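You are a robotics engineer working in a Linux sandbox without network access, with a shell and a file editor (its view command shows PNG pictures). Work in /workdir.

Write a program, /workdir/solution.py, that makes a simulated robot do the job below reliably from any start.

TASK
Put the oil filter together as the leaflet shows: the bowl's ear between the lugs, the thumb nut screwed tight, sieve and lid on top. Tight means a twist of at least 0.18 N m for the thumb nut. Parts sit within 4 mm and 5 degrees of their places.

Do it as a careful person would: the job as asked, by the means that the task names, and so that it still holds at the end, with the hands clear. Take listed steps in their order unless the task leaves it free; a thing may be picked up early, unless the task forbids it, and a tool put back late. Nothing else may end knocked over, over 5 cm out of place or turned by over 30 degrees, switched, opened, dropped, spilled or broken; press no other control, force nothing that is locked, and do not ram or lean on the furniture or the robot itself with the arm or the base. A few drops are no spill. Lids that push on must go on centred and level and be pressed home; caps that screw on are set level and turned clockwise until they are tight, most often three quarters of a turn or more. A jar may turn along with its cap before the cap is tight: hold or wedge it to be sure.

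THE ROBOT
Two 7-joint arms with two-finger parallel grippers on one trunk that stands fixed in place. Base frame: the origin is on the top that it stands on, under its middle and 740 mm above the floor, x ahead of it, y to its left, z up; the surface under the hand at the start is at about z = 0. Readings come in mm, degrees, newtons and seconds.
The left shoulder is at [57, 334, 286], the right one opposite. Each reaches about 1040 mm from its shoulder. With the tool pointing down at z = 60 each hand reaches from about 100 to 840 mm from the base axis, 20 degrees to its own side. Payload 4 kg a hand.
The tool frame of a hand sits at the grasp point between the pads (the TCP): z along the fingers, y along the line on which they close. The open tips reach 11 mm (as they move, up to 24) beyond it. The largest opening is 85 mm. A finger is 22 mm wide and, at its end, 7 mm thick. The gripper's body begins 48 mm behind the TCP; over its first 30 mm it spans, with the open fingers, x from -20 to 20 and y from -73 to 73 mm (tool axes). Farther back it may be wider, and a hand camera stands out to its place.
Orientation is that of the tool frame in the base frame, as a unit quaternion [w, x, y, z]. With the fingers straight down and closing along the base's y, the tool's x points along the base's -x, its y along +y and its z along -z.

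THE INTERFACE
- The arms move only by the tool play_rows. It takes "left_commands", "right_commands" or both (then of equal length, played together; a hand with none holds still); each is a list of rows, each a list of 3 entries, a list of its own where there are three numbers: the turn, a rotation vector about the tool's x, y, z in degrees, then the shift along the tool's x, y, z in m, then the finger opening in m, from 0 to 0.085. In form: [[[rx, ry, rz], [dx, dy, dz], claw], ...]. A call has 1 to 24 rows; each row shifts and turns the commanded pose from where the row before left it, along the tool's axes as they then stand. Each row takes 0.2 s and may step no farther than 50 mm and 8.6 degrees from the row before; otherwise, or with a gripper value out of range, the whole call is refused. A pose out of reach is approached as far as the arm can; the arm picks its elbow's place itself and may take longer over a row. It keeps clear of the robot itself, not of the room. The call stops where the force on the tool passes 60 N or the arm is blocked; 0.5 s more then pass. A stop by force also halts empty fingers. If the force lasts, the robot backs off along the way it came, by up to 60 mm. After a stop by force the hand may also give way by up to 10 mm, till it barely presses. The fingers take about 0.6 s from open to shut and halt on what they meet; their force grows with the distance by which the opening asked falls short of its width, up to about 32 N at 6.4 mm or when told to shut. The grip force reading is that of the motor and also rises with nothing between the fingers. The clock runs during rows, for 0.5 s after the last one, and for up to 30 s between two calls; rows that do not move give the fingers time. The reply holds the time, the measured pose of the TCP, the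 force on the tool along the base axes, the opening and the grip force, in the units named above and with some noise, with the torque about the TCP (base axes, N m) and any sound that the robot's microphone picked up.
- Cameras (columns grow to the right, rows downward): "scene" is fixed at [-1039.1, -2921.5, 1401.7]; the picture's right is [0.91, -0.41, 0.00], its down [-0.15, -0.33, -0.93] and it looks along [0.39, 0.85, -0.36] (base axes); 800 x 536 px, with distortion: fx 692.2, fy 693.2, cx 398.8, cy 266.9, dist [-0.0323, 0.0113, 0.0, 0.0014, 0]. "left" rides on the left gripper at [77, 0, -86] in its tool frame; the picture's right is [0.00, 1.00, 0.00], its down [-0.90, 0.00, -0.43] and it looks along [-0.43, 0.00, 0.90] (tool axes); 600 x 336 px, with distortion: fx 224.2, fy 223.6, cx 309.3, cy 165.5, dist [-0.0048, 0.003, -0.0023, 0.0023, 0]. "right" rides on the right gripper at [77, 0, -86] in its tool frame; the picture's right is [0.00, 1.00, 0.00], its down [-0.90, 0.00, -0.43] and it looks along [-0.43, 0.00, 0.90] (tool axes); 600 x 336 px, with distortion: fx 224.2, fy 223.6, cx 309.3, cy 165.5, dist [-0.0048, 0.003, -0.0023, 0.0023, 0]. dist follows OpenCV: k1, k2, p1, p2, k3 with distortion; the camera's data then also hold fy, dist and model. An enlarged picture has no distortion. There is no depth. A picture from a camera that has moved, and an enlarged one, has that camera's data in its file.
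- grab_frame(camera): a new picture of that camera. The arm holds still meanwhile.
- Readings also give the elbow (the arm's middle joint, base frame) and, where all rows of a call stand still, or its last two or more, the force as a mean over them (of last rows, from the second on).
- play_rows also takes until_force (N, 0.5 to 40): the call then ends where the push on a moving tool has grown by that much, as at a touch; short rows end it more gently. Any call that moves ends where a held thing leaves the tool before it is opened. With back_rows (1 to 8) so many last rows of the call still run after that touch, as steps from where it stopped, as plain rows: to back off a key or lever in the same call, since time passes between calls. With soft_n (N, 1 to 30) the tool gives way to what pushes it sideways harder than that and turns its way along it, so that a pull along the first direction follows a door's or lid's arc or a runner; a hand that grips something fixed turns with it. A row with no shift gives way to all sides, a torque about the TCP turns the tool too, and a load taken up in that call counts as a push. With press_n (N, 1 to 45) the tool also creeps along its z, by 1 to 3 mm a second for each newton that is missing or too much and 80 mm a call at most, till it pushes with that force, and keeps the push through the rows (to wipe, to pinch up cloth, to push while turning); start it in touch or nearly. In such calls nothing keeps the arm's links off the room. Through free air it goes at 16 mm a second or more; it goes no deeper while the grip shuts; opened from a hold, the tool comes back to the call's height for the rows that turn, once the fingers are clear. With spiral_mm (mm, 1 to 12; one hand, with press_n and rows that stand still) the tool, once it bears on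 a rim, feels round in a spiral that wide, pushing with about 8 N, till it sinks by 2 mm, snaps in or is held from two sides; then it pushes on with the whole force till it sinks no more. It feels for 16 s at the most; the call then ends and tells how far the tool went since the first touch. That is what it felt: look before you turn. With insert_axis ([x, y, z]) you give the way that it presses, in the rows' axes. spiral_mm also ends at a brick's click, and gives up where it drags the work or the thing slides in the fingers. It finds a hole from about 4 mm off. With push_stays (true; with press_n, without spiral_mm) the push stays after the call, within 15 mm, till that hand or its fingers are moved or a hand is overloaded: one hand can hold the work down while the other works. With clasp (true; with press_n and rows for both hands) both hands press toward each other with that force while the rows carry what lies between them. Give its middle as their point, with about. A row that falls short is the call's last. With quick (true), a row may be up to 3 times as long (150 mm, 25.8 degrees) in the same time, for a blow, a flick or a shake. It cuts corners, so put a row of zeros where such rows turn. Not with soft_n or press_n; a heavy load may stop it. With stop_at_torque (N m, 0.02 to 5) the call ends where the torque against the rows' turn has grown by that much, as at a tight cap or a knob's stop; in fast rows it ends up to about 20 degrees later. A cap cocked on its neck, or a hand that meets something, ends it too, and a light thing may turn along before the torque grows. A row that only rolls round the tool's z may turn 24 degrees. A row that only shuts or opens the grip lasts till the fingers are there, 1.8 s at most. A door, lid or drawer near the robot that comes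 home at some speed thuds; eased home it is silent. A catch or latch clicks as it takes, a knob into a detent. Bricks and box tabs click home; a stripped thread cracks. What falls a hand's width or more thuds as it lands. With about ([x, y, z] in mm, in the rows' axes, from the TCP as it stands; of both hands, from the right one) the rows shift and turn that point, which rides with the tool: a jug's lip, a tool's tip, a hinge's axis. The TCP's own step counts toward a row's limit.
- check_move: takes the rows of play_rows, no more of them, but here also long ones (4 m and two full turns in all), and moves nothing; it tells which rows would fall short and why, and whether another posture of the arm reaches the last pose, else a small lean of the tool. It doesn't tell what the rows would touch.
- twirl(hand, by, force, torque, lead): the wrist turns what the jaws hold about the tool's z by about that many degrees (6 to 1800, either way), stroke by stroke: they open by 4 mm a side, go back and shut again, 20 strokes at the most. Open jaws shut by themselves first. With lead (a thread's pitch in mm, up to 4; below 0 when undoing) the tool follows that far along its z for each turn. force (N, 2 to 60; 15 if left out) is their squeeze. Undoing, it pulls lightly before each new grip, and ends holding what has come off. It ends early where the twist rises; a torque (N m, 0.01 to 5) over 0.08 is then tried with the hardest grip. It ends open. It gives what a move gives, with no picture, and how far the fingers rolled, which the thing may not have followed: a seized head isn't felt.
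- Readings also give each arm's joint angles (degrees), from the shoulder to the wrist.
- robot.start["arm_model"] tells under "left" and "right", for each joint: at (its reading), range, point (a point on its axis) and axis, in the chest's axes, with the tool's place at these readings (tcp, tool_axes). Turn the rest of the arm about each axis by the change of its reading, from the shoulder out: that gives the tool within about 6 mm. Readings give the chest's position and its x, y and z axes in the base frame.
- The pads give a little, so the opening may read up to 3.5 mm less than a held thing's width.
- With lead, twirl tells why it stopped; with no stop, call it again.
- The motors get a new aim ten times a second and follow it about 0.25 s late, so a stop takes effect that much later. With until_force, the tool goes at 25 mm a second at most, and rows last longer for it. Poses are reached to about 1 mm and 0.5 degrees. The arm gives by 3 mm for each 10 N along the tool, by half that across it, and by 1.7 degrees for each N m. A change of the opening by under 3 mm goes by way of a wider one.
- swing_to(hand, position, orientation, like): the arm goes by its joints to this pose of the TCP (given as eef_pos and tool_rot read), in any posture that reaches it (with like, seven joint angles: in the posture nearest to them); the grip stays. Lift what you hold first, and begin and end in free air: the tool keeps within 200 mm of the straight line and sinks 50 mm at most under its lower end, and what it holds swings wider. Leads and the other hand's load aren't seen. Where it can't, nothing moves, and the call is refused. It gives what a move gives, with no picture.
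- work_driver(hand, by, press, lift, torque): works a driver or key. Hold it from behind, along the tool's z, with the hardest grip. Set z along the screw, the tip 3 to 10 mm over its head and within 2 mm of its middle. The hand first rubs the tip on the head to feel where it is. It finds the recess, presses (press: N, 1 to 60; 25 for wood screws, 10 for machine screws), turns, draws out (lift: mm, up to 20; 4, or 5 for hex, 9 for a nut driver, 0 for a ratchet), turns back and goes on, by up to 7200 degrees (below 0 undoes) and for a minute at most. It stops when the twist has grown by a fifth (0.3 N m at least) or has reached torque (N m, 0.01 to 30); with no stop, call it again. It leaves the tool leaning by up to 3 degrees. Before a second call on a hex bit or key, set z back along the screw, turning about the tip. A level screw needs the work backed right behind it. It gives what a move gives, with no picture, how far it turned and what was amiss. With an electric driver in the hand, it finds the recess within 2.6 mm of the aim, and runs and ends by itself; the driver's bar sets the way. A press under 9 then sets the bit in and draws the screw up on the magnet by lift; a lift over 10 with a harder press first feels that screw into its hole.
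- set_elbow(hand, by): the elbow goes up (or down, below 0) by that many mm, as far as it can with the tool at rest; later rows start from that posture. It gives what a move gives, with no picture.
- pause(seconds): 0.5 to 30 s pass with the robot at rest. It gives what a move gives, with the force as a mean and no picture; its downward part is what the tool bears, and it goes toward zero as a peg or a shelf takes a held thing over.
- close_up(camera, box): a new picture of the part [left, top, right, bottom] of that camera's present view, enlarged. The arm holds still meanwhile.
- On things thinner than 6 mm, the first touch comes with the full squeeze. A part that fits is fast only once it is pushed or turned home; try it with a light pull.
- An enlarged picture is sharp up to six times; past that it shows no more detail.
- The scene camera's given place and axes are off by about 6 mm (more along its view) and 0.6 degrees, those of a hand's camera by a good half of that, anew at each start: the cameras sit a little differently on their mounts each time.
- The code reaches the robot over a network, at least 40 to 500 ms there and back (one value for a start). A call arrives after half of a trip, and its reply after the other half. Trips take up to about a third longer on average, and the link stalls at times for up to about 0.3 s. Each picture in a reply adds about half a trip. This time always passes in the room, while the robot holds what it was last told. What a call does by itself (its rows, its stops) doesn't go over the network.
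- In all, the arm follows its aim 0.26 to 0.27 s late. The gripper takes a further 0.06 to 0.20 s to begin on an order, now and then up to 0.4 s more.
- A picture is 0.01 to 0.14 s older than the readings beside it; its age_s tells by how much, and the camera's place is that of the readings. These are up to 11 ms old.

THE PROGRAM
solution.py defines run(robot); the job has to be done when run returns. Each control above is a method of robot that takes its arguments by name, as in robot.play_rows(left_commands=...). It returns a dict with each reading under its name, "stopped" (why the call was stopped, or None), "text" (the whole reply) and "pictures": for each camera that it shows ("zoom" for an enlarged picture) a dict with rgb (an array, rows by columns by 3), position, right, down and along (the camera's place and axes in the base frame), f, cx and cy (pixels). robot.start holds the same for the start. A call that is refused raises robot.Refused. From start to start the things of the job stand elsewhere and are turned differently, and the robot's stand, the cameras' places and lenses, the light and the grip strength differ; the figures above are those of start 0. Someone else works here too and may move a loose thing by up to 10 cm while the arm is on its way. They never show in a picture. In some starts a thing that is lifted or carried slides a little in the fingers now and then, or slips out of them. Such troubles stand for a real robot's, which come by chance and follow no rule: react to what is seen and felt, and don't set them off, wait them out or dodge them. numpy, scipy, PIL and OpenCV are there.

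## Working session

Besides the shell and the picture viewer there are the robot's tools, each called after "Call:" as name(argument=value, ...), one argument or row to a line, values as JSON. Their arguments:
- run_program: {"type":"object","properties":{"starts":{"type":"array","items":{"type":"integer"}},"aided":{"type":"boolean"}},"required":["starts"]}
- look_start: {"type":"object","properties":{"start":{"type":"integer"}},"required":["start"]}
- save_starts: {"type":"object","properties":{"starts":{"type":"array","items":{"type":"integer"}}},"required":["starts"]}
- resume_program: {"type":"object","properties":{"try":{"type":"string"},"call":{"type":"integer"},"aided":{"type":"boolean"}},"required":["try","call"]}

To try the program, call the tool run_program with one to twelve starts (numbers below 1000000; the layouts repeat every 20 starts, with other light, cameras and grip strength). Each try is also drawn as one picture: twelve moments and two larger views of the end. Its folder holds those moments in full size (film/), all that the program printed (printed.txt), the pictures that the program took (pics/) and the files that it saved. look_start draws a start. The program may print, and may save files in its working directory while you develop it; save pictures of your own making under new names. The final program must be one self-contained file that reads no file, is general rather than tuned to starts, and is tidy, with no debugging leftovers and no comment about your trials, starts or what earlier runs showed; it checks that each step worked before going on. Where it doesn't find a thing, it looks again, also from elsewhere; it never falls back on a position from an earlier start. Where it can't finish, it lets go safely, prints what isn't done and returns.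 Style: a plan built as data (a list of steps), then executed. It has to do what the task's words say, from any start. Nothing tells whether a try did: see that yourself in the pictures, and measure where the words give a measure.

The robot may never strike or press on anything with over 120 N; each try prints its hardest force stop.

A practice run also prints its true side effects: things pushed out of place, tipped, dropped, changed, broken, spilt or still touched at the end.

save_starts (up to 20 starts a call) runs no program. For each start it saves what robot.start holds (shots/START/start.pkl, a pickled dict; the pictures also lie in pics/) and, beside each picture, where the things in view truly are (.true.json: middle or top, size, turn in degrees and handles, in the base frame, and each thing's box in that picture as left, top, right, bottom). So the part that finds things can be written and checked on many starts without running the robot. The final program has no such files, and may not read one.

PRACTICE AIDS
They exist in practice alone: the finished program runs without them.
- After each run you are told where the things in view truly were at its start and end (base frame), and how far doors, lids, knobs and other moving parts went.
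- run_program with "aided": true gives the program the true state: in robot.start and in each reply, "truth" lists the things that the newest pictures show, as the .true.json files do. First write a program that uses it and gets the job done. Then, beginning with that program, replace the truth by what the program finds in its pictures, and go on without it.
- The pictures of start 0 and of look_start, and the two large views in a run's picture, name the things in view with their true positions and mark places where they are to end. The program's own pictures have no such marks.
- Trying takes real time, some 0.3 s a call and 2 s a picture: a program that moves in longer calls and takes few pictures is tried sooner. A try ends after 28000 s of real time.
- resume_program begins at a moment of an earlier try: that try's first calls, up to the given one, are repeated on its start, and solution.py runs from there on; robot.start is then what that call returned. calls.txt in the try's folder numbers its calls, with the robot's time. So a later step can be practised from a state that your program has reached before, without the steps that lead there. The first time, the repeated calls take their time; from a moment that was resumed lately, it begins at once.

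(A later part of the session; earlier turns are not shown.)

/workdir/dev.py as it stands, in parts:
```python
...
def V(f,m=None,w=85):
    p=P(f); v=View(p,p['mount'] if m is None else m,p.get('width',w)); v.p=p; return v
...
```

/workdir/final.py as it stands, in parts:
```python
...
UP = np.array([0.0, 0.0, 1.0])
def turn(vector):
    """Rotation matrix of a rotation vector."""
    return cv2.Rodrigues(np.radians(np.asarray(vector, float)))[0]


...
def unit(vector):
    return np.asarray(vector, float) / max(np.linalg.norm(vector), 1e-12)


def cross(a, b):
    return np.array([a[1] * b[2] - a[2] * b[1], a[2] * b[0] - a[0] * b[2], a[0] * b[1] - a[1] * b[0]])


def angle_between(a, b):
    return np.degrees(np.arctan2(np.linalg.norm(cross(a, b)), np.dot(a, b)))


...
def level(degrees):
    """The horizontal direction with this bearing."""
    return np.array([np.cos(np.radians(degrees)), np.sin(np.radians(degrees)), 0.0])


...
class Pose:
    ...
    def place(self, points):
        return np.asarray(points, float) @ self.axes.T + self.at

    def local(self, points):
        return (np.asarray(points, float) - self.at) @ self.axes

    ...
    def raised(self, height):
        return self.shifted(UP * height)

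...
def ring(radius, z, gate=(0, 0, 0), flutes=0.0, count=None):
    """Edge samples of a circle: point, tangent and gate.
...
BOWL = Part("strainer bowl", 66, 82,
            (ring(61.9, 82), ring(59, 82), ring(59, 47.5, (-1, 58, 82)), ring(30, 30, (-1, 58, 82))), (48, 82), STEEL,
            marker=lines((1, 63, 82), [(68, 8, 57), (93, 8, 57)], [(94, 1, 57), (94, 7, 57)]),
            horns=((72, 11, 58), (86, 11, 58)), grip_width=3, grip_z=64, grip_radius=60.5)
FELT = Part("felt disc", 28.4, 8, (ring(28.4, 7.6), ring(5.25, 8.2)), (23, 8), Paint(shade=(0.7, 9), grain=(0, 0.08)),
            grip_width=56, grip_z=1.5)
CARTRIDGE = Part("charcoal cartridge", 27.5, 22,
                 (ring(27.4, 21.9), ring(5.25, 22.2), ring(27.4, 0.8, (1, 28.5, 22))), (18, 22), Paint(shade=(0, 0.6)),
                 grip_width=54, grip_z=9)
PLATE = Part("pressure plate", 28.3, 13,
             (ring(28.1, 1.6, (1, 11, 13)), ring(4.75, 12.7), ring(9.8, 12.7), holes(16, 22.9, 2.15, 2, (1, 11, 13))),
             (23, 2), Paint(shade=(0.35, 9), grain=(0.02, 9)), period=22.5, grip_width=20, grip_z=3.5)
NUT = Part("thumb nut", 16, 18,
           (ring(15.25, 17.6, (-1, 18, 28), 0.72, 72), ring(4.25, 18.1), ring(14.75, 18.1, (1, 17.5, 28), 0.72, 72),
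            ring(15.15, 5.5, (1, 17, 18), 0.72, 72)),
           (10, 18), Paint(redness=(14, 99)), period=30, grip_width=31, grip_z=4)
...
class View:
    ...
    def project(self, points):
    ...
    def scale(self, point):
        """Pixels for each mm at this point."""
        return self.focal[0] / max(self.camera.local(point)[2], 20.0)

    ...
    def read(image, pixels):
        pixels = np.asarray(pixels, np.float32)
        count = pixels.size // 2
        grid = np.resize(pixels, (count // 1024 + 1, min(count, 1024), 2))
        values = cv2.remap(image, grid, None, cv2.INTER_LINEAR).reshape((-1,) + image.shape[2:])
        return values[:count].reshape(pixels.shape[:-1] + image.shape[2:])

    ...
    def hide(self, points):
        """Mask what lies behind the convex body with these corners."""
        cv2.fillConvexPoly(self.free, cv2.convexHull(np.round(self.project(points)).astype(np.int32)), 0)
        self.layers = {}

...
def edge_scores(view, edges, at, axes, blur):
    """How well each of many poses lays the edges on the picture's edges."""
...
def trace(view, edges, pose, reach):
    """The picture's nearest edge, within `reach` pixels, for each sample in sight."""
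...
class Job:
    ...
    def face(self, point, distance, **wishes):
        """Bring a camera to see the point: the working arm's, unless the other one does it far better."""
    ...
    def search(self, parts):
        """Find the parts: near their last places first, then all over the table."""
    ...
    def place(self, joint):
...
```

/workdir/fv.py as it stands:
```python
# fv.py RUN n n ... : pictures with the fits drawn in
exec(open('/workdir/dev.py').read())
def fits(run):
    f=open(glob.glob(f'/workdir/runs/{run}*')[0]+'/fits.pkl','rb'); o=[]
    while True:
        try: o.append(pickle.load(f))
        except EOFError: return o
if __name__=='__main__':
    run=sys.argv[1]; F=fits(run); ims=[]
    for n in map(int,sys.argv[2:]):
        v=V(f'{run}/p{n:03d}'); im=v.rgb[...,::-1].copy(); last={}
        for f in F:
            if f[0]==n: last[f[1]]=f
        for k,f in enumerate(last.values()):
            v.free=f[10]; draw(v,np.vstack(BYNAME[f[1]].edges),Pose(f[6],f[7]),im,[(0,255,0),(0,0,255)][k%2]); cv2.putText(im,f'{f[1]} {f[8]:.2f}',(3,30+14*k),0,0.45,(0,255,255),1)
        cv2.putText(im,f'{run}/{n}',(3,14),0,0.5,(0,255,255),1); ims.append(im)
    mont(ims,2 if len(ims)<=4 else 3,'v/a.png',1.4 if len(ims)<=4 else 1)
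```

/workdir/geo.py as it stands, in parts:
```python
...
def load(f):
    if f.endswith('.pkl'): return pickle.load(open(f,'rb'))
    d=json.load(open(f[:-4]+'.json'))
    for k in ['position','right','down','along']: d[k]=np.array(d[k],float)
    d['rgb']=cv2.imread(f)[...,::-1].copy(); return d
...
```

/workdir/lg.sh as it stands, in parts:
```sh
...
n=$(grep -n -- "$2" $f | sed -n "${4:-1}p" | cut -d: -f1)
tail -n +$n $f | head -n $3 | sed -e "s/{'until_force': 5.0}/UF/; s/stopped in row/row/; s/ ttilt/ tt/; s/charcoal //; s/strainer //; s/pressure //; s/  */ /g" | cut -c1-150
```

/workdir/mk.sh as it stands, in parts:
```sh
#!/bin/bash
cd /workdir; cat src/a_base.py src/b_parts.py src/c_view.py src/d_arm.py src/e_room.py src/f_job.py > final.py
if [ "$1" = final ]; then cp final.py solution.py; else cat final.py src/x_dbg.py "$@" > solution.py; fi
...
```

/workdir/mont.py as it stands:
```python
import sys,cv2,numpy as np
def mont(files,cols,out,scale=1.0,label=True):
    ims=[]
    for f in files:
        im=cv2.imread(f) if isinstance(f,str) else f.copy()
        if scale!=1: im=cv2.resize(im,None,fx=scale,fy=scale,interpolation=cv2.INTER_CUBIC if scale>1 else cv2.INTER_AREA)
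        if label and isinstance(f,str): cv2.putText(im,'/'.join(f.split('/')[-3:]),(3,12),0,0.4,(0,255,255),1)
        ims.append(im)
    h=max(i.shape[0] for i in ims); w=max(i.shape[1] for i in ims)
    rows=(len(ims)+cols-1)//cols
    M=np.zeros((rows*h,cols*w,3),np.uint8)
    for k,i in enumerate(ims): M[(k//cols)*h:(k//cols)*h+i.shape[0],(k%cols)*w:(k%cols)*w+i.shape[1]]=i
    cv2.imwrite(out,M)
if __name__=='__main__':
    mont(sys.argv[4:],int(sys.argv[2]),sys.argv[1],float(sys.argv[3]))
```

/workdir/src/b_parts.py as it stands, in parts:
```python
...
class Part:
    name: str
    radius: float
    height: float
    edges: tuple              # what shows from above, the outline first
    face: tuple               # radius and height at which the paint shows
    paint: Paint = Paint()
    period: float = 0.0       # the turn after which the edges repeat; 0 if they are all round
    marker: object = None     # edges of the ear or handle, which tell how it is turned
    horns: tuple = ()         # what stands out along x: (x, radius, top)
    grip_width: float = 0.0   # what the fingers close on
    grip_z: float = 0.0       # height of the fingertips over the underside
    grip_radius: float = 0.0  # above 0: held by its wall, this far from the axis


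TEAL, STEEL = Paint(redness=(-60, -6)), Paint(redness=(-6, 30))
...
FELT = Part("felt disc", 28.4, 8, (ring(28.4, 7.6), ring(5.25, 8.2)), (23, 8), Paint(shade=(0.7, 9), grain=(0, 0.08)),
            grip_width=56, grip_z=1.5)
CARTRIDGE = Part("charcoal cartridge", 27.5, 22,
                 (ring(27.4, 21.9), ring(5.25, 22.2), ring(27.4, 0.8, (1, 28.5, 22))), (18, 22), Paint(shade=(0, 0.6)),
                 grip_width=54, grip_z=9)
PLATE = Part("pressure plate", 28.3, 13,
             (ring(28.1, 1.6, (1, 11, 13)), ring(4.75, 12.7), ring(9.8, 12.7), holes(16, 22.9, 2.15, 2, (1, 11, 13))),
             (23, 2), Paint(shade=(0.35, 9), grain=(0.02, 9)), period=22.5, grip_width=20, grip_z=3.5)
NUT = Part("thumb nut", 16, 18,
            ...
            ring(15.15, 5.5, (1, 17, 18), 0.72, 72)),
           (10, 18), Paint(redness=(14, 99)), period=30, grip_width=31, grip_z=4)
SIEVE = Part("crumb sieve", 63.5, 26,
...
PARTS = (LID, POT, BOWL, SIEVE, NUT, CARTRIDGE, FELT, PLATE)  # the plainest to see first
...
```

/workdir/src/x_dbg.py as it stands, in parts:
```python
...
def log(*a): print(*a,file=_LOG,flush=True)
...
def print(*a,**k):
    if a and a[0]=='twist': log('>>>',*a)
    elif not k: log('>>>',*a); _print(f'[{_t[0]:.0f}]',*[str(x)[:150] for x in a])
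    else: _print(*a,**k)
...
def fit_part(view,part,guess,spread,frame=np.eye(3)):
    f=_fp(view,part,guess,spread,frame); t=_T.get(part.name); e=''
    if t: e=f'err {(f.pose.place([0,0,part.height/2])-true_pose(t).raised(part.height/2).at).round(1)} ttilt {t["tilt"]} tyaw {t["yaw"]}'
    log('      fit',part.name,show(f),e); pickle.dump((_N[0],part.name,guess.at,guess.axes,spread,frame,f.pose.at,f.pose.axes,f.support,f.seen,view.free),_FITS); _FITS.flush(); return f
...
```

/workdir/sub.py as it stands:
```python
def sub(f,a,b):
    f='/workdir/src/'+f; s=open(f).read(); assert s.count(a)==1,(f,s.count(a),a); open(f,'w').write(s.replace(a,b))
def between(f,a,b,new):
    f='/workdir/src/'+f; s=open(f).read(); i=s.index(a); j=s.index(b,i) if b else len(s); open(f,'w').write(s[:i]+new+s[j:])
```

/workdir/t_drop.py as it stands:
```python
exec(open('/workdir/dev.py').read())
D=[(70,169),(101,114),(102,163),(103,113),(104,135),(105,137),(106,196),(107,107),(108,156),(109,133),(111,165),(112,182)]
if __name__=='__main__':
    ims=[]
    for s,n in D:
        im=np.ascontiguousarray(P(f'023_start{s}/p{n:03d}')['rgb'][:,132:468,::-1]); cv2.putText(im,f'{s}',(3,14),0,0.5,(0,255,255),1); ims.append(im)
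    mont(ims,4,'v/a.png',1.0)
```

View /workdir/v/a.png

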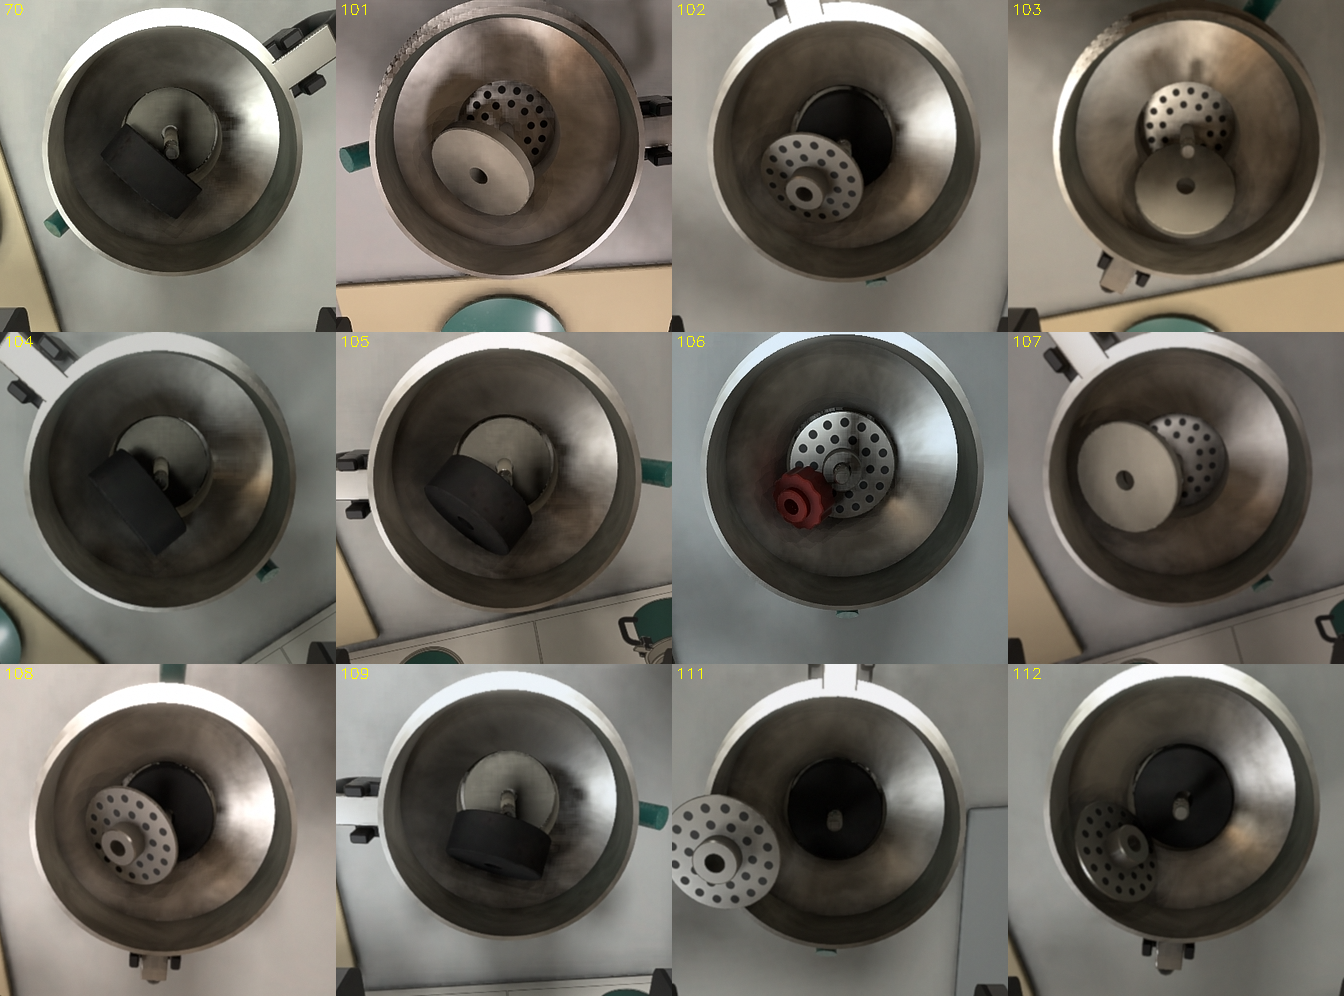

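```bash
cd /workdir && cat > t_sits.py <<'E'
exec(open('/workdir/dev.py').read())
import re
from fv import fits
SEAT={FELT:4,CARTRIDGE:12,PLATE:34,NUT:54}
def feat(v,part,bowl):
    seat=bowl.raised(SEAT[part]); f=fit_part(v,part,seat,[0.8,0.8,1.5,0.5,0.5])
    pts=np.vstack([ring(r,part.face[1],count=60)[:,:3] for r in np.arange(11,25,1.0)]) if part is not NUT else np.vstack([ring(r,18,count=60)[:,:3] for r in (7,9,11,13)])
    px=v.project(seat.place(pts)); e=np.linalg.norm(v.read(v.sharp,px),axis=1); lab=v.read(v.smooth,px)
    cone=v.read(v.smooth,v.project(bowl.place(ring(47,40,count=60)[:,:3])))
    return f.support,e.mean(),np.median(lab[:,0])/np.median(cone[:,0]),np.median(lab[:,0])/v.typical[0],np.median(lab[:,1])-v.typical[1]
R={}
for d in sorted(glob.glob('runs/02[01]*')):
    run=d[5:]; F=fits(run); L=open(d+'/log.txt').read().split('\n'); S={}
    for i,l in enumerate(L):
        if l.startswith('sits '):
            n=[int(re.search(r'#(\d+)',m).group(1)) for m in L[i:i+14] if 'close_up' in m]
            if n: S[l[5:].strip()]=n[0]
    if '59' in run or '70' in run: continue
    for prev,part in zip((BOWL,FELT,CARTRIDGE,PLATE),SEAT):
        for tag,p in (('abs',prev),('pre',part)):
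            n=S[p.name]; b=[f for f in F if f[0]==n and f[1]==BOWL.name][-1]
            R.setdefault((part.name,tag),[]).append(feat(V(f'{run}/p{n:03d}'),part,Pose(b[6],b[7])))
for k,a in R.items():
    a=np.array(a); print(k,len(a),*[f'{n} {x.min():.2f}..{x.max():.2f}' for n,x in zip(('sup','edge','L/cone','L/typ','red'),a.T)])
E
OMP_NUM_THREADS=1 python3 t_sits.py
```

```text
('felt disc', 'abs') 18 sup 0.52..0.87 edge 0.23..0.26 L/cone 2.10..3.02 L/typ 1.04..1.65 red -1.98..0.52
('felt disc', 'pre') 18 sup 0.55..0.88 edge 0.06..0.14 L/cone 0.40..1.66 L/typ 0.25..0.94 red -0.78..0.18
('charcoal cartridge', 'abs') 18 sup 0.41..0.63 edge 0.09..0.16 L/cone 0.50..1.63 L/typ 0.31..0.93 red -0.76..0.19
('charcoal cartridge', 'pre') 18 sup 0.43..0.68 edge 0.02..0.04 L/cone 0.22..0.48 L/typ 0.12..0.25 red -0.98..1.00
('pressure plate', 'abs') 18 sup 0.21..0.31 edge 0.02..0.03 L/cone 0.22..0.49 L/typ 0.12..0.25 red -0.99..0.99
('pressure plate', 'pre') 18 sup 0.70..0.94 edge 0.24..0.28 L/cone 0.91..3.00 L/typ 0.56..1.61 red -0.31..0.93
('thumb nut', 'abs') 18 sup 0.42..0.54 edge 0.23..0.26 L/cone 0.77..3.48 L/typ 0.48..1.73 red -0.33..0.93
('thumb nut', 'pre') 18 sup 0.65..0.86 edge 0.01..0.03 L/cone 1.21..2.30 L/typ 0.52..0.93 red 26.22..42.20
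```

```bash
cd /workdir && python3 - <<'E'
from sub import *
sub('b_parts.py','''    grip_radius: float = 0.0  # above 0: held by its wall, this far from the axis
''','''    grip_radius: float = 0.0  # above 0: held by its wall, this far from the axis
    drums: tuple = ()         # its body as cylinders, the widest first: (radius, bottom, top)
''')
sub('b_parts.py','grip_width=56, grip_z=1.5)','grip_width=56, grip_z=1.5, drums=((28.4, 0, 8),))')
sub('b_parts.py','grip_width=54, grip_z=9)','grip_width=54, grip_z=9, drums=((27.4, 0, 22),))')
sub('b_parts.py','period=22.5, grip_width=20, grip_z=3.5)','period=22.5, grip_width=20, grip_z=3.5,\n             drums=((28.1, 0, 2), (9.8, 2, 13)))')
sub('b_parts.py','grip_width=31, grip_z=4)','grip_width=31, grip_z=4,\n           drums=((15.3, 5.5, 18), (9, 0, 5.5)))')
E
cat > t_any.py <<'E'
exec(open('/workdir/t_drop.py').read().split("if __name__")[0])
from fv import fits
BORE=5.0
def drum_edges(part, sight, step):
    """Edge samples of a small part as it shows from any side, counted from its middle."""
    across = unit(cross(UP, sight))
    rows = [ring(radius, z, count=int(2 * np.pi * radius / step) + 2)
            for radius, *ends in (*part.drums, (BORE, 0, part.height)) for z in ends]
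    rows += [np.r_[side * radius * across + z * UP, UP, 0, 0, 0]
             for radius, low, high in part.drums for z in np.arange(low + 2, high - 1, step) for side in (-1, 1)]
    edges = np.vstack(rows)
    rays = edges[:, None, :3] + np.arange(1, 40)[:, None] * unit(sight)
    radial, z = np.hypot(rays[..., 0], rays[..., 1]), rays[..., 2]
    hidden = np.any([(radial < radius - 0.3) & (low + 0.2 < z) & (z < high - 0.2) for radius, low, high in part.drums], axis=(0, 2))
    return edges[~hidden] - np.r_[part.height / 2 * UP, np.zeros(6)]

def fit_any_way(views, part, middles):
    def scores(at, axes, blur, step):
        total = 0
        for view in views:
            edges = drum_edges(part, (view.camera.at - at[0]) @ axes[0], step)
            pixels = max(round(blur * view.scale(at[0]) * 2) / 2, 0.5)
            total += edge_scores(view, edges, at, axes, pixels) * (pixels + 0.5)*len(edges)**P_
        return total / len(views)
    middles=middles[np.argsort(np.linalg.norm(middles-middles.mean(0),axis=1))]
    guesses = []
    for tilt in np.arange(7.5, 180 if len(part.drums) > 1 else 90, 15):
        for heading in np.linspace(0, 360, int(24 * np.sin(np.radians(tilt))) + 1, endpoint=False):
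            axes = turn(tilt * level(heading))
            found = scores(middles, axes[None], 2.0, part.radius / 3.5)
            guesses.append((found.max(), Pose(middles[np.argmax(found)], axes)))
    random, fits = np.random.default_rng(0), []
    for _, pose in sorted(guesses, key=lambda guess: -guess[0])[:K_]:
        for blur in (2, 1.5, 1.2, 1, 0.8, 0.6, 0.5, 0.4, 0.3,0.3):
            steps = random.normal(size=(150, 6)) * blur * [0.7, 0.7, 1.2, *[45 / part.radius*1.3] * 3]
            steps[0] = 0
            at, axes = pose.at + steps[:, :3], Rotation.from_rotvec(steps[:, 3:], degrees=True).as_matrix() @ pose.axes
            found = scores(at, axes, blur, 2.5)
            pose = Pose(at[np.argmax(found)], axes[np.argmax(found)])
        fits.append((found.max(), pose))
    return sorted(fits,key=lambda f:-f[0])
P_=float(sys.argv[1]); K_=int(sys.argv[2])
ims=[]
for s,n in D:
    run=f'023_start{s}'; F=fits(run); b=[f for f in F if f[1]==BOWL.name][-1]; bowl=Pose(b[6],b[7])
    ns=sorted(int(os.path.basename(f)[1:4]) for f in glob.glob(f'runs/{run}/p[0-9]*.pkl'))[-3:]
    views=[V(f'{run}/p{k:03d}') for k in ns]
    name=[l for l in open(f'runs/{run}/log.txt') if 'DROP' in l][0]; part=[p for p in PARTS if p.name in name][0]
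    t=[t for t in views[-1].p['truth'] if t['name']==part.name][0]
    g=np.mgrid[-64:65:4,-64:65:4,35:96:5].reshape(3,-1).T.astype(float); r=np.hypot(g[:,0],g[:,1])
    g=g[((r<46)&(g[:,2]<=70)&((r>10)|(g[:,2]>60)))|((r>46)&(r<66)&(g[:,2]>82))]
    t0=time.time(); R=fit_any_way(views,part,bowl.place(g)); sc,pose=R[0]
    alt=[(round(a,2),round(p.tilt)) for a,p in R if angle_between(p.axis,pose.axis)>25 or np.linalg.norm(p.at-pose.at)>6][:1]
    print(s,part.name[:8],f'score {sc:.2f} err',(pose.at-t['centre']).round(1),f'tilt {pose.tilt:.0f} true {t["tilt"]} alt {alt} {time.time()-t0:.1f}s',flush=True)
    v=views[-1]; im=v.rgb[...,::-1].copy()
    for u,w in v.project(pose.place(drum_edges(part,pose.local(v.camera.at),1.5)[:,:3])): im[int(np.clip(round(w),0,335)),int(round(u))]=(0,255,0)
    ims.append(np.ascontiguousarray(im[:,132:468]))
mont(ims,4,'v/a.png',1.0)
E
OMP_NUM_THREADS=1 python3 t_any.py 0.5 16
```

```text
70 charcoal score 3.08 err [ 0.7 -0.4  0.8] tilt 78 true 100 alt [(np.float64(2.39), 67)] 31.0s
101 felt dis score 5.39 err [ 0.4 -0.1 -1.1] tilt 37 true 36 alt [(np.float64(2.32), 14)] 23.5s
102 pressure score 6.70 err [0.6 0.5 1.9] tilt 23 true 23 alt [(np.float64(5.41), 156)] 52.8s
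103 felt dis score 4.96 err [ 0.1  0.3 -0.7] tilt 45 true 45 alt [(np.float64(2.29), 8)] 21.7s
104 charcoal score 2.37 err [ -9.8 -52.3  36.3] tilt 57 true 107 alt [(np.float64(1.57), 85)] 23.1s
105 charcoal score 3.89 err [ 0.9 -0.4  0.5] tilt 59 true 59 alt [(np.float64(1.84), 34)] 25.2s
106 thumb nu score 3.49 err [ 1.1 -0.7 -1.2] tilt 148 true 149 alt [(np.float64(2.61), 175)] 59.5s
107 felt dis score 6.53 err [1.  0.6 0.1] tilt 22 true 22 alt [(np.float64(3.19), 2)] 21.7s
108 pressure score 6.35 err [-0.5 -0.3  0.9] tilt 30 true 30 alt [(np.float64(5.28), 150)] 45.0s
109 charcoal score 3.54 err [ 1.1 -0.4  0.5] tilt 62 true 61 alt [(np.float64(1.95), 30)] 20.9s
111 pressure score 6.72 err [-0.  -0.7 -0.2] tilt 1 true 0 alt [(np.float64(5.87), 178)] 49.1s
112 pressure score 4.15 err [-0.   1.3  0.7] tilt 63 true 63 alt [(np.float64(3.27), 117)] 44.2s
```

```bash
cd /workdir && python3 - <<'E'
s=open('t_any.py').read()
s=s.replace("        fits.append((found.max(), pose))","""        fits.append((found.max(), pose))""")
s=s.replace("    t0=time.time();","""    for v in views:
        for e in BOWL.edges:
            cv2.polylines(v.free,[np.round(v.project(bowl.place(e[:,:3]))).astype(np.int32)],True,0,int(2*v.scale(bowl.at+60*UP))+1)
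        v.layers={}
    t0=time.time();""")
s=s.replace("for s,n in D:","NEG=len(sys.argv)>3\nfor s,n in D:")
s=s.replace("    t0=time.time();","""    if NEG:
        for v in views: v.hide(np.array(t['centre'])+ (part.radius+1)*np.array([unit(x) for x in np.random.default_rng(0).normal(size=(300,3))]))
    t0=time.time();""")
s=s.replace("    print(s,part","""    sup=[]
    for v in views:
        e=drum_edges(part,(v.camera.at-pose.at)@pose.axes,2.0); f,nn,ins,hit=trace(v,e,pose,max(1.0*v.scale(pose.at),1.5)); miss=((v.project(pose.place(e[:,:3]))-f)*nn).sum(1)
        sup.append((round(float((hit&(np.abs(miss)<max(0.5*v.scale(pose.at),0.8))).sum()/max(ins.sum(),1)),2),round(float(edge_scores(v,e,pose.at[None],pose.axes[None],0.5)[0]),2)))
    print(sup,s,part""").replace("alt {alt} ","")
s=s.replace("found = scores(middles, axes[None], 2.0, part.radius / 3.5)","found = scores(middles, axes[None], 2.0, part.radius / 2.5)")
open('t_any.py','w').write(s)
E
OMP_NUM_THREADS=1 python3 t_any.py 0.5 12 neg > /tmp/neg.txt & OMP_NUM_THREADS=1 python3 t_any.py 0.5 12; wait; cat /tmp/neg.txt
```

```text
[(0.81, 0.36), (0.52, 0.23), (0.58, 0.2)] 70 charcoal score 3.07 err [-0.4  0.6  0.1] tilt 82 true 100 21.2s
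[(0.74, 0.39), (0.89, 0.46), (0.73, 0.4)] 101 felt dis score 4.86 err [ 0.4 -0.1 -1.1] tilt 36 true 36 19.8s
[(0.65, 0.42), (0.76, 0.47), (0.74, 0.46)] 102 pressure score 6.19 err [0.7 0.5 1.9] tilt 24 true 23 44.4s
[(0.67, 0.42), (0.69, 0.4), (0.72, 0.41)] 103 felt dis score 4.74 err [ 0.1  0.4 -0.6] tilt 45 true 45 24.2s
[(0.6, 0.33), (0.37, 0.17), (0.4, 0.15)] 104 charcoal score 2.58 err [ 0.3 -1.9 -1.1] tilt 70 true 107 24.6s
[(0.61, 0.32), (0.65, 0.29), (0.72, 0.31)] 105 charcoal score 3.62 err [ 0.6 -0.1  0.8] tilt 58 true 59 24.0s
[(0.67, 0.27), (0.57, 0.24), (0.62, 0.26)] 106 thumb nu score 2.99 err [ 0.7 -0.6 -0.8] tilt 148 true 149 54.1s
[(0.76, 0.52), (0.84, 0.54), (0.83, 0.56)] 107 felt dis score 6.22 err [1.2 0.5 0.1] tilt 22 true 22 21.2s
[(0.64, 0.38), (0.78, 0.48), (0.78, 0.45)] 108 pressure score 5.88 err [-0.5 -0.3  0.8] tilt 29 true 30 46.3s
[(0.55, 0.28), (0.55, 0.29), (0.64, 0.28)] 109 charcoal score 3.30 err [ 1.1 -0.5  0.3] tilt 62 true 61 23.3s
[(0.73, 0.37), (0.85, 0.47), (0.77, 0.45)] 111 pressure score 5.94 err [-0.1 -0.7 -0.2] tilt 1 true 0 44.8s
[(0.54, 0.23), (0.59, 0.28), (0.57, 0.26)] 112 pressure score 3.43 err [-0.1  1.3  0.4] tilt 63 true 63 45.7s
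[(0.26, 0.05), (0.01, 0.0), (0.7, 0.51)] 70 charcoal score 2.17 err [-30.8 -49.   41.1] tilt 67 true 100 22.5s
[(0.29, 0.04), (0.56, 0.15), (0.12, 0.02)] 101 felt dis score 0.87 err [-5.8 -5.6 21.3] tilt 22 true 36 19.8s
[(0.15, 0.02), (0.7, 0.52), (0.0, 0.01)] 102 pressure score 2.29 err [-17.1  89.   36.9] tilt 119 true 23 45.3s
[(0.1, 0.05), (0.02, -0.0), (0.77, 0.59)] 103 felt dis score 2.48 err [  1.7 -41.6  47.5] tilt 58 true 45 23.6s
[(0.68, 0.5), (0.02, -0.0), (0.22, 0.12)] 104 charcoal score 2.44 err [ -9.1 -53.5  27. ] tilt 55 true 107 23.9s
[(0.09, -0.0), (0.26, 0.01), (0.71, 0.5)] 105 charcoal score 2.02 err [  2.6 -50.8  36.4] tilt 63 true 59 23.5s
[(0.66, 0.42), (0.01, 0.0), (0.0, 0.0)] 106 thumb nu score 1.49 err [-20.8 -38.3  48.1] tilt 56 true 149 51.8s
[(0.7, 0.57), (0.1, 0.02), (0.34, 0.19)] 107 felt dis score 3.06 err [ 20.2 -45.   35.3] tilt 59 true 22 22.0s
[(0.78, 0.52), (0.09, -0.01), (0.06, 0.01)] 108 pressure score 2.19 err [ -0.3 -25.9  42.9] tilt 122 true 30 44.5s
[(0.63, 0.49), (0.23, 0.01), (0.05, 0.01)] 109 charcoal score 1.99 err [ 27.9 -47.5  35.7] tilt 58 true 61 23.7s
[(0.02, -0.01), (0.49, 0.35), (0.01, 0.0)] 111 pressure score 1.44 err [47.  93.   3.7] tilt 113 true 0 44.8sTraceback (most recent call last):
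  File "/workdir/t_any.py", line 67, in <module>
    for u,w in v.project(pose.place(drum_edges(part,pose.local(v.camera.at),1.5)[:,:3])): im[int(np.clip(round(w),0,335)),int(round(u))]=(0,255,0)
                                                                                          ~~^^^^^^^^^^^^^^^^^^^^^^^^^^^^^^^^^^^^^^^^^^^^
IndexError: index 332 is out of bounds for axis 0 with size 332
```

```bash
cd /workdir && grep " l play\| l set_" runs/023_start106/log.txt | sed -e "s/{'until_force': 5.0}/UF/; s/ w .* J/ J/; s/  */ /g" | grep -v "UF\|play 1 " | cut -c1-120 | head -32; sed -n '/l play/p' runs/021_start70/log.txt | tail -2 | cut -c1-100
```

```text
 #1 l set_ 0 {'hand': 'left', 'by': 300} t=2.8 [488.3 307.9 281. ] roll -177 lean 0.0 J [151 -21 140 91 14 73 166] dE 64
 #2 l play 24 t=8.3 [306.9 512.1 352.1] roll -52 lean 0.2 J [107 2 149 100 -1 82 58] dE 23 
 #3 l play 11 t=11.3 [229.5 600.3 378.8] roll 2 lean 0.3 J [ 88 0 151 94 0 87 3] dE 17 
 #11 l play 24 t=36.3 [318.3 250.6 286. ] roll -75 lean 0.3 J [128 10 125 115 -9 71 92] dE 80 
 #12 l play 13 t=40.3 [360.3 27.3 218.1] roll -123 lean 0.1 J [ 83 28 56 99 -25 67 148] dE 119 
 #14 l set_ 0 {'hand': 'left', 'by': 300} t=43.0 [361. 28.3 217.5] roll -123 lean 0.2 J [ 72 24 39 99 -16 63 139] dE 74 
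 #15 l play 13 t=46.4 [187.7 83.4 215.5] roll -31 lean 0.5 J [110 2 50 124 -2 55 35] dE 9 
 #17 l play 11 t=50.5 [357.4 -4.5 245.4] roll -0 lean 15.3 J [ 79 42 58 76 -28 94 26] dE 142 
 #19 l set_ 0 {'hand': 'left', 'by': 300} t=53.7 [357.1 -4.6 245.2] roll 0 lean 15.2 J [ 65 34 28 75 -13 89 12] dE 60 
 #20 l play 7 t=55.9 [321.8 35.3 189.6] roll 0 lean 20.2 J [ 75 9 30 127 -12 26 13] dE 24 
 #22 l play 11 t=60.0 [290.8 173.9 214.1] roll 31 lean 0.2 J [ 72 3 40 124 -2 54 -27] dE 8 
 #24 l play 13 t=64.5 [325.8 -3.2 217.6] roll 123 lean 0.4 J [ 86 26 50 99 -22 66 -102] dE 102 
 #26 l set_ 0 {'hand': 'left', 'by': 300} t=69.5 [326. -2.4 218.1] roll 123 lean 0.4 J [ 67 22 21 98 -8 62 -115] dE 36 
 #27 l play 24 t=75.0 [230.1 602. 377.8] roll 2 lean 0.4 J [ 43 -20 78 94 20 91 -26] dE 137 
 #56 l set_ 0 {'hand': 'left', 'by': 300} t=143.5 [230.1 601.3 378.5] roll 2 lean 0.3 J [ 35 -11 81 94 11 88 -14] dE 69 
 #57 l play 14 t=147.1 [401.2 378.9 340.5] roll -8 lean 25.2 J [ 41 -19 38 117 16 53 -9] dE 114 
 #61 l set_ 0 {'hand': 'left', 'by': 300} t=153.4 [400.8 379.4 340.3] roll -8 lean 25.2 J [ 32 -17 33 117 10 52 -3] dE 9
 #62 l play 6 t=155.4 [318.9 380.8 346.9] roll -11 lean 0.0 J [ 32 -10 36 106 6 82 3] dE 51 
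 #65 l play 14 t=163.0 [247.5 302.3 272. ] roll -55 lean 14.9 J [ 42 -27 34 131 3 63 53] dE 168 
 #67 l set_ 0 {'hand': 'left', 'by': 300} t=167.2 [247.6 302.7 272.1] roll -56 lean 15.0 J [ 22 -22 24 130 -5 64 67] dE 
 #68 l play 14 t=170.7 [218.8 542.2 263.3] roll -69 lean 15.0 J [ 0 -13 60 123 -4 60 78] dE 87 
 #70 l play 15 t=177.6 [214.4 556.6 157.5] roll 4 lean 0.2 J [ -8 12 57 131 -15 44 15] dE 64 
 #76 l play 2 t=189.4 [215.1 557.9 115.1] roll 4 lean 0.3 J [-15 19 52 135 -26 36 27] dE 89 
 #78 l play 24 t=197.1 [325.9 380.9 216.2] roll -111 lean 0.3 J [ 19 1 31 124 -1 55 113] dE 1 
 #79 l play 8 t=199.4 [231.8 323.9 222.6] roll -148 lean 0.3 J [ 33 -16 24 135 7 60 137] dE 64 
 #82 l play 10 t=206.2 [299.3 207.5 160.5] roll -121 lean 0.3 J [ 42 8 17 130 -3 42 125] dE 11 
 #92 l play 4 t=221.3 [300.6 207.2 176.9] roll -122 lean 0.3 J [ 41 6 16 128 -2 46 124] dE 5 
 #94 l play 11 t=225.8 [284.4 305. 298.5] roll -102 lean 14.9 J [ 23 -8 31 116 -10 77 118] dE 34 
 #96 l play 24 t=233.7 [233.4 578.3 376.5] roll -6 lean 1.2 J [-3 -3 50 96 2 87 5] dE 21 
 #97 l play 3 t=235.1 [228.9 601.6 380.2] roll 2 lean 0.3 J [-6 -1 53 94 0 87 -1] dE 3 
  #197 l play 24  t=487.6 [228.5 572.5 379.5] roll 2 lean 0.3 w 84.6 F [-0.5  0.8  0. ] T [ 0.02 -0.
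  #198 l play 2  t=488.7 [228.4 599.5 380. ] roll 2 lean 0.3 w 84.6 F [-0.1  0.1  0.7] T [ 0.01 -0.0
```

```bash
cd /workdir && python3 - <<'E'
import pickle,glob,numpy as np
for f in sorted(glob.glob('shots/*/start.pkl'),key=lambda f:int(f.split('/')[1])):
    s=pickle.load(open(f,'rb')); print(f.split('/')[1],*[np.round(s[f'{k}_joint angles']).astype(int) for k in ('left','right')],np.round(s['left_eef_pos']),np.round(s['right_eef_pos']))
E
head -3 runs/023_start70/log.txt | cut -c1-200; grep -m2 " l play" runs/023_start70/log.txt | cut -c1-200
```

```text
0 [-40  33 -77  89  32  84 142] [ 37  24   4  66  -2  90 146] [465. 282. 302.] [457. -52. 363.]
1 [-40  27 -70  90  26  81 148] [  3  23 -36  88  14  73 139] [460. 290. 307.] [ 443. -124.  275.]
2 [  20   21   37   83  -13   80 -163] [ 33  12  -8  80   2  88 139] [507. 368. 311.] [368. -76. 376.]
3 [ -5  20 -41  92  14  73 141] [-23  13 -52  88  10  84 151] [433. 156. 283.] [ 407. -213.  359.]
4 [ 81 -13  62 100  11  86 160] [ 44  17   0  75   0  88 136] [347. 302. 370.] [375. -25. 369.]
5 [-32  23 -71  96  22  77 137] [ -3  16 -37  80  10  87 147] [410. 208. 298.] [ 430. -164.  368.]
6 [-37  33 -76  87  32  84 141] [-21  20 -58  91  17  79 141] [471. 271. 306.] [ 421. -185.  315.]
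7 [ 24  13 -18  88   4  80 137] [-27  18 -64  85  16  87 143] [368.  82. 334.] [ 414. -201.  365.]
8 [  21   20   37   80  -12   84 -164] [ 44  18   0  74   0  88 136] [504. 362. 334.] [376. -22. 368.]
9 [   1   12   31  100   -6   71 -148] [ 48  21   2  70  -1  90 134] [403. 485. 283.] [376.   9. 368.]
10 [  26    8   44   90   -6   85 -162] [ 41  14   0  80   0  86 139] [420. 400. 362.] [372. -54. 360.]
11 [  7  22 -31  87  11  75 141] [-47  39 -89  94  39  86 135] [443. 122. 287.] [ 451. -304.  290.]
12 [ 24  11 -17  86   3  84 139] [121 -30  75  99  29  90 131] [364.  94. 358.] [ 378. -261.  347.]
13 [  9  23 -32  81  12  79 139] [-43  35 -79  94  35  80 139] [448. 104. 307.] [ 459. -292.  274.]
14 [ -6  16 -38  88  10  80 147] [-28  22 -71  83  21  90 138] [426. 174. 327.] [ 418. -192.  370.]
15 [ -1  21 -38  91  14  72 140] [ -2  20 -38  90  13  74 142] [437. 144. 274.] [ 435. -148.  287.]
16 [-26   8 -49  90   6  84 158] [ 39  18  -6  88   2  73 135] [394. 236. 362.] [374. -35. 287.]
17 [-32  20 -69  94  19  79 141] [ -7  18 -44  82  13  84 143] [407. 213. 319.] [ 432. -157.  348.]
18 [  5  19 -28  90   9  73 145] [-32  21 -73  86  20  88 139] [436. 146. 285.] [ 412. -205.  364.]
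19 [-11  13 -40  90   9  79 150] [-10  18 -48  81  14  87 142] [415. 197. 329.] [ 431. -160.  361.]
  #1 l set_ 0 {'hand': 'left', 'by': 300} t=2.0 [474.7 410.1 314.3] roll 169 lean 0.1 w 85.6 F [ 0.1 -0.3 -0.3] T [-0.02  0.    0.01] J [  16   17   37   88  -11   79 -158] dE 51  
        text ['left hand out of reach, approached as far as the arm can: row 1']
  #2 l play 19  t=6.5 [230.  600.1 380.9] roll 2 lean 0.2 w 85.6 F [-0.4  0.9 -0.7] T [ 0.   -0.03  0.01] J [-12  -1  45  94   1  87  -2] dE 7  
  #2 l play 19  t=6.5 [230.  600.1 380.9] roll 2 lean 0.2 w 85.6 F [-0.4  0.9 -0.7] T [ 0.   -0.03  0.01] J [-12  -1  45  94   1  87  -2] dE 7  
  #10 l play 24  t=31.6 [319.2 247.9 279.3] roll -75 lean 0.3 w 85.6 F [-0.2  0.4  0. ] T [ 0.06 -0.02  0.02] J [ 27  -3   9 115   0  68  74] dE 11  
```

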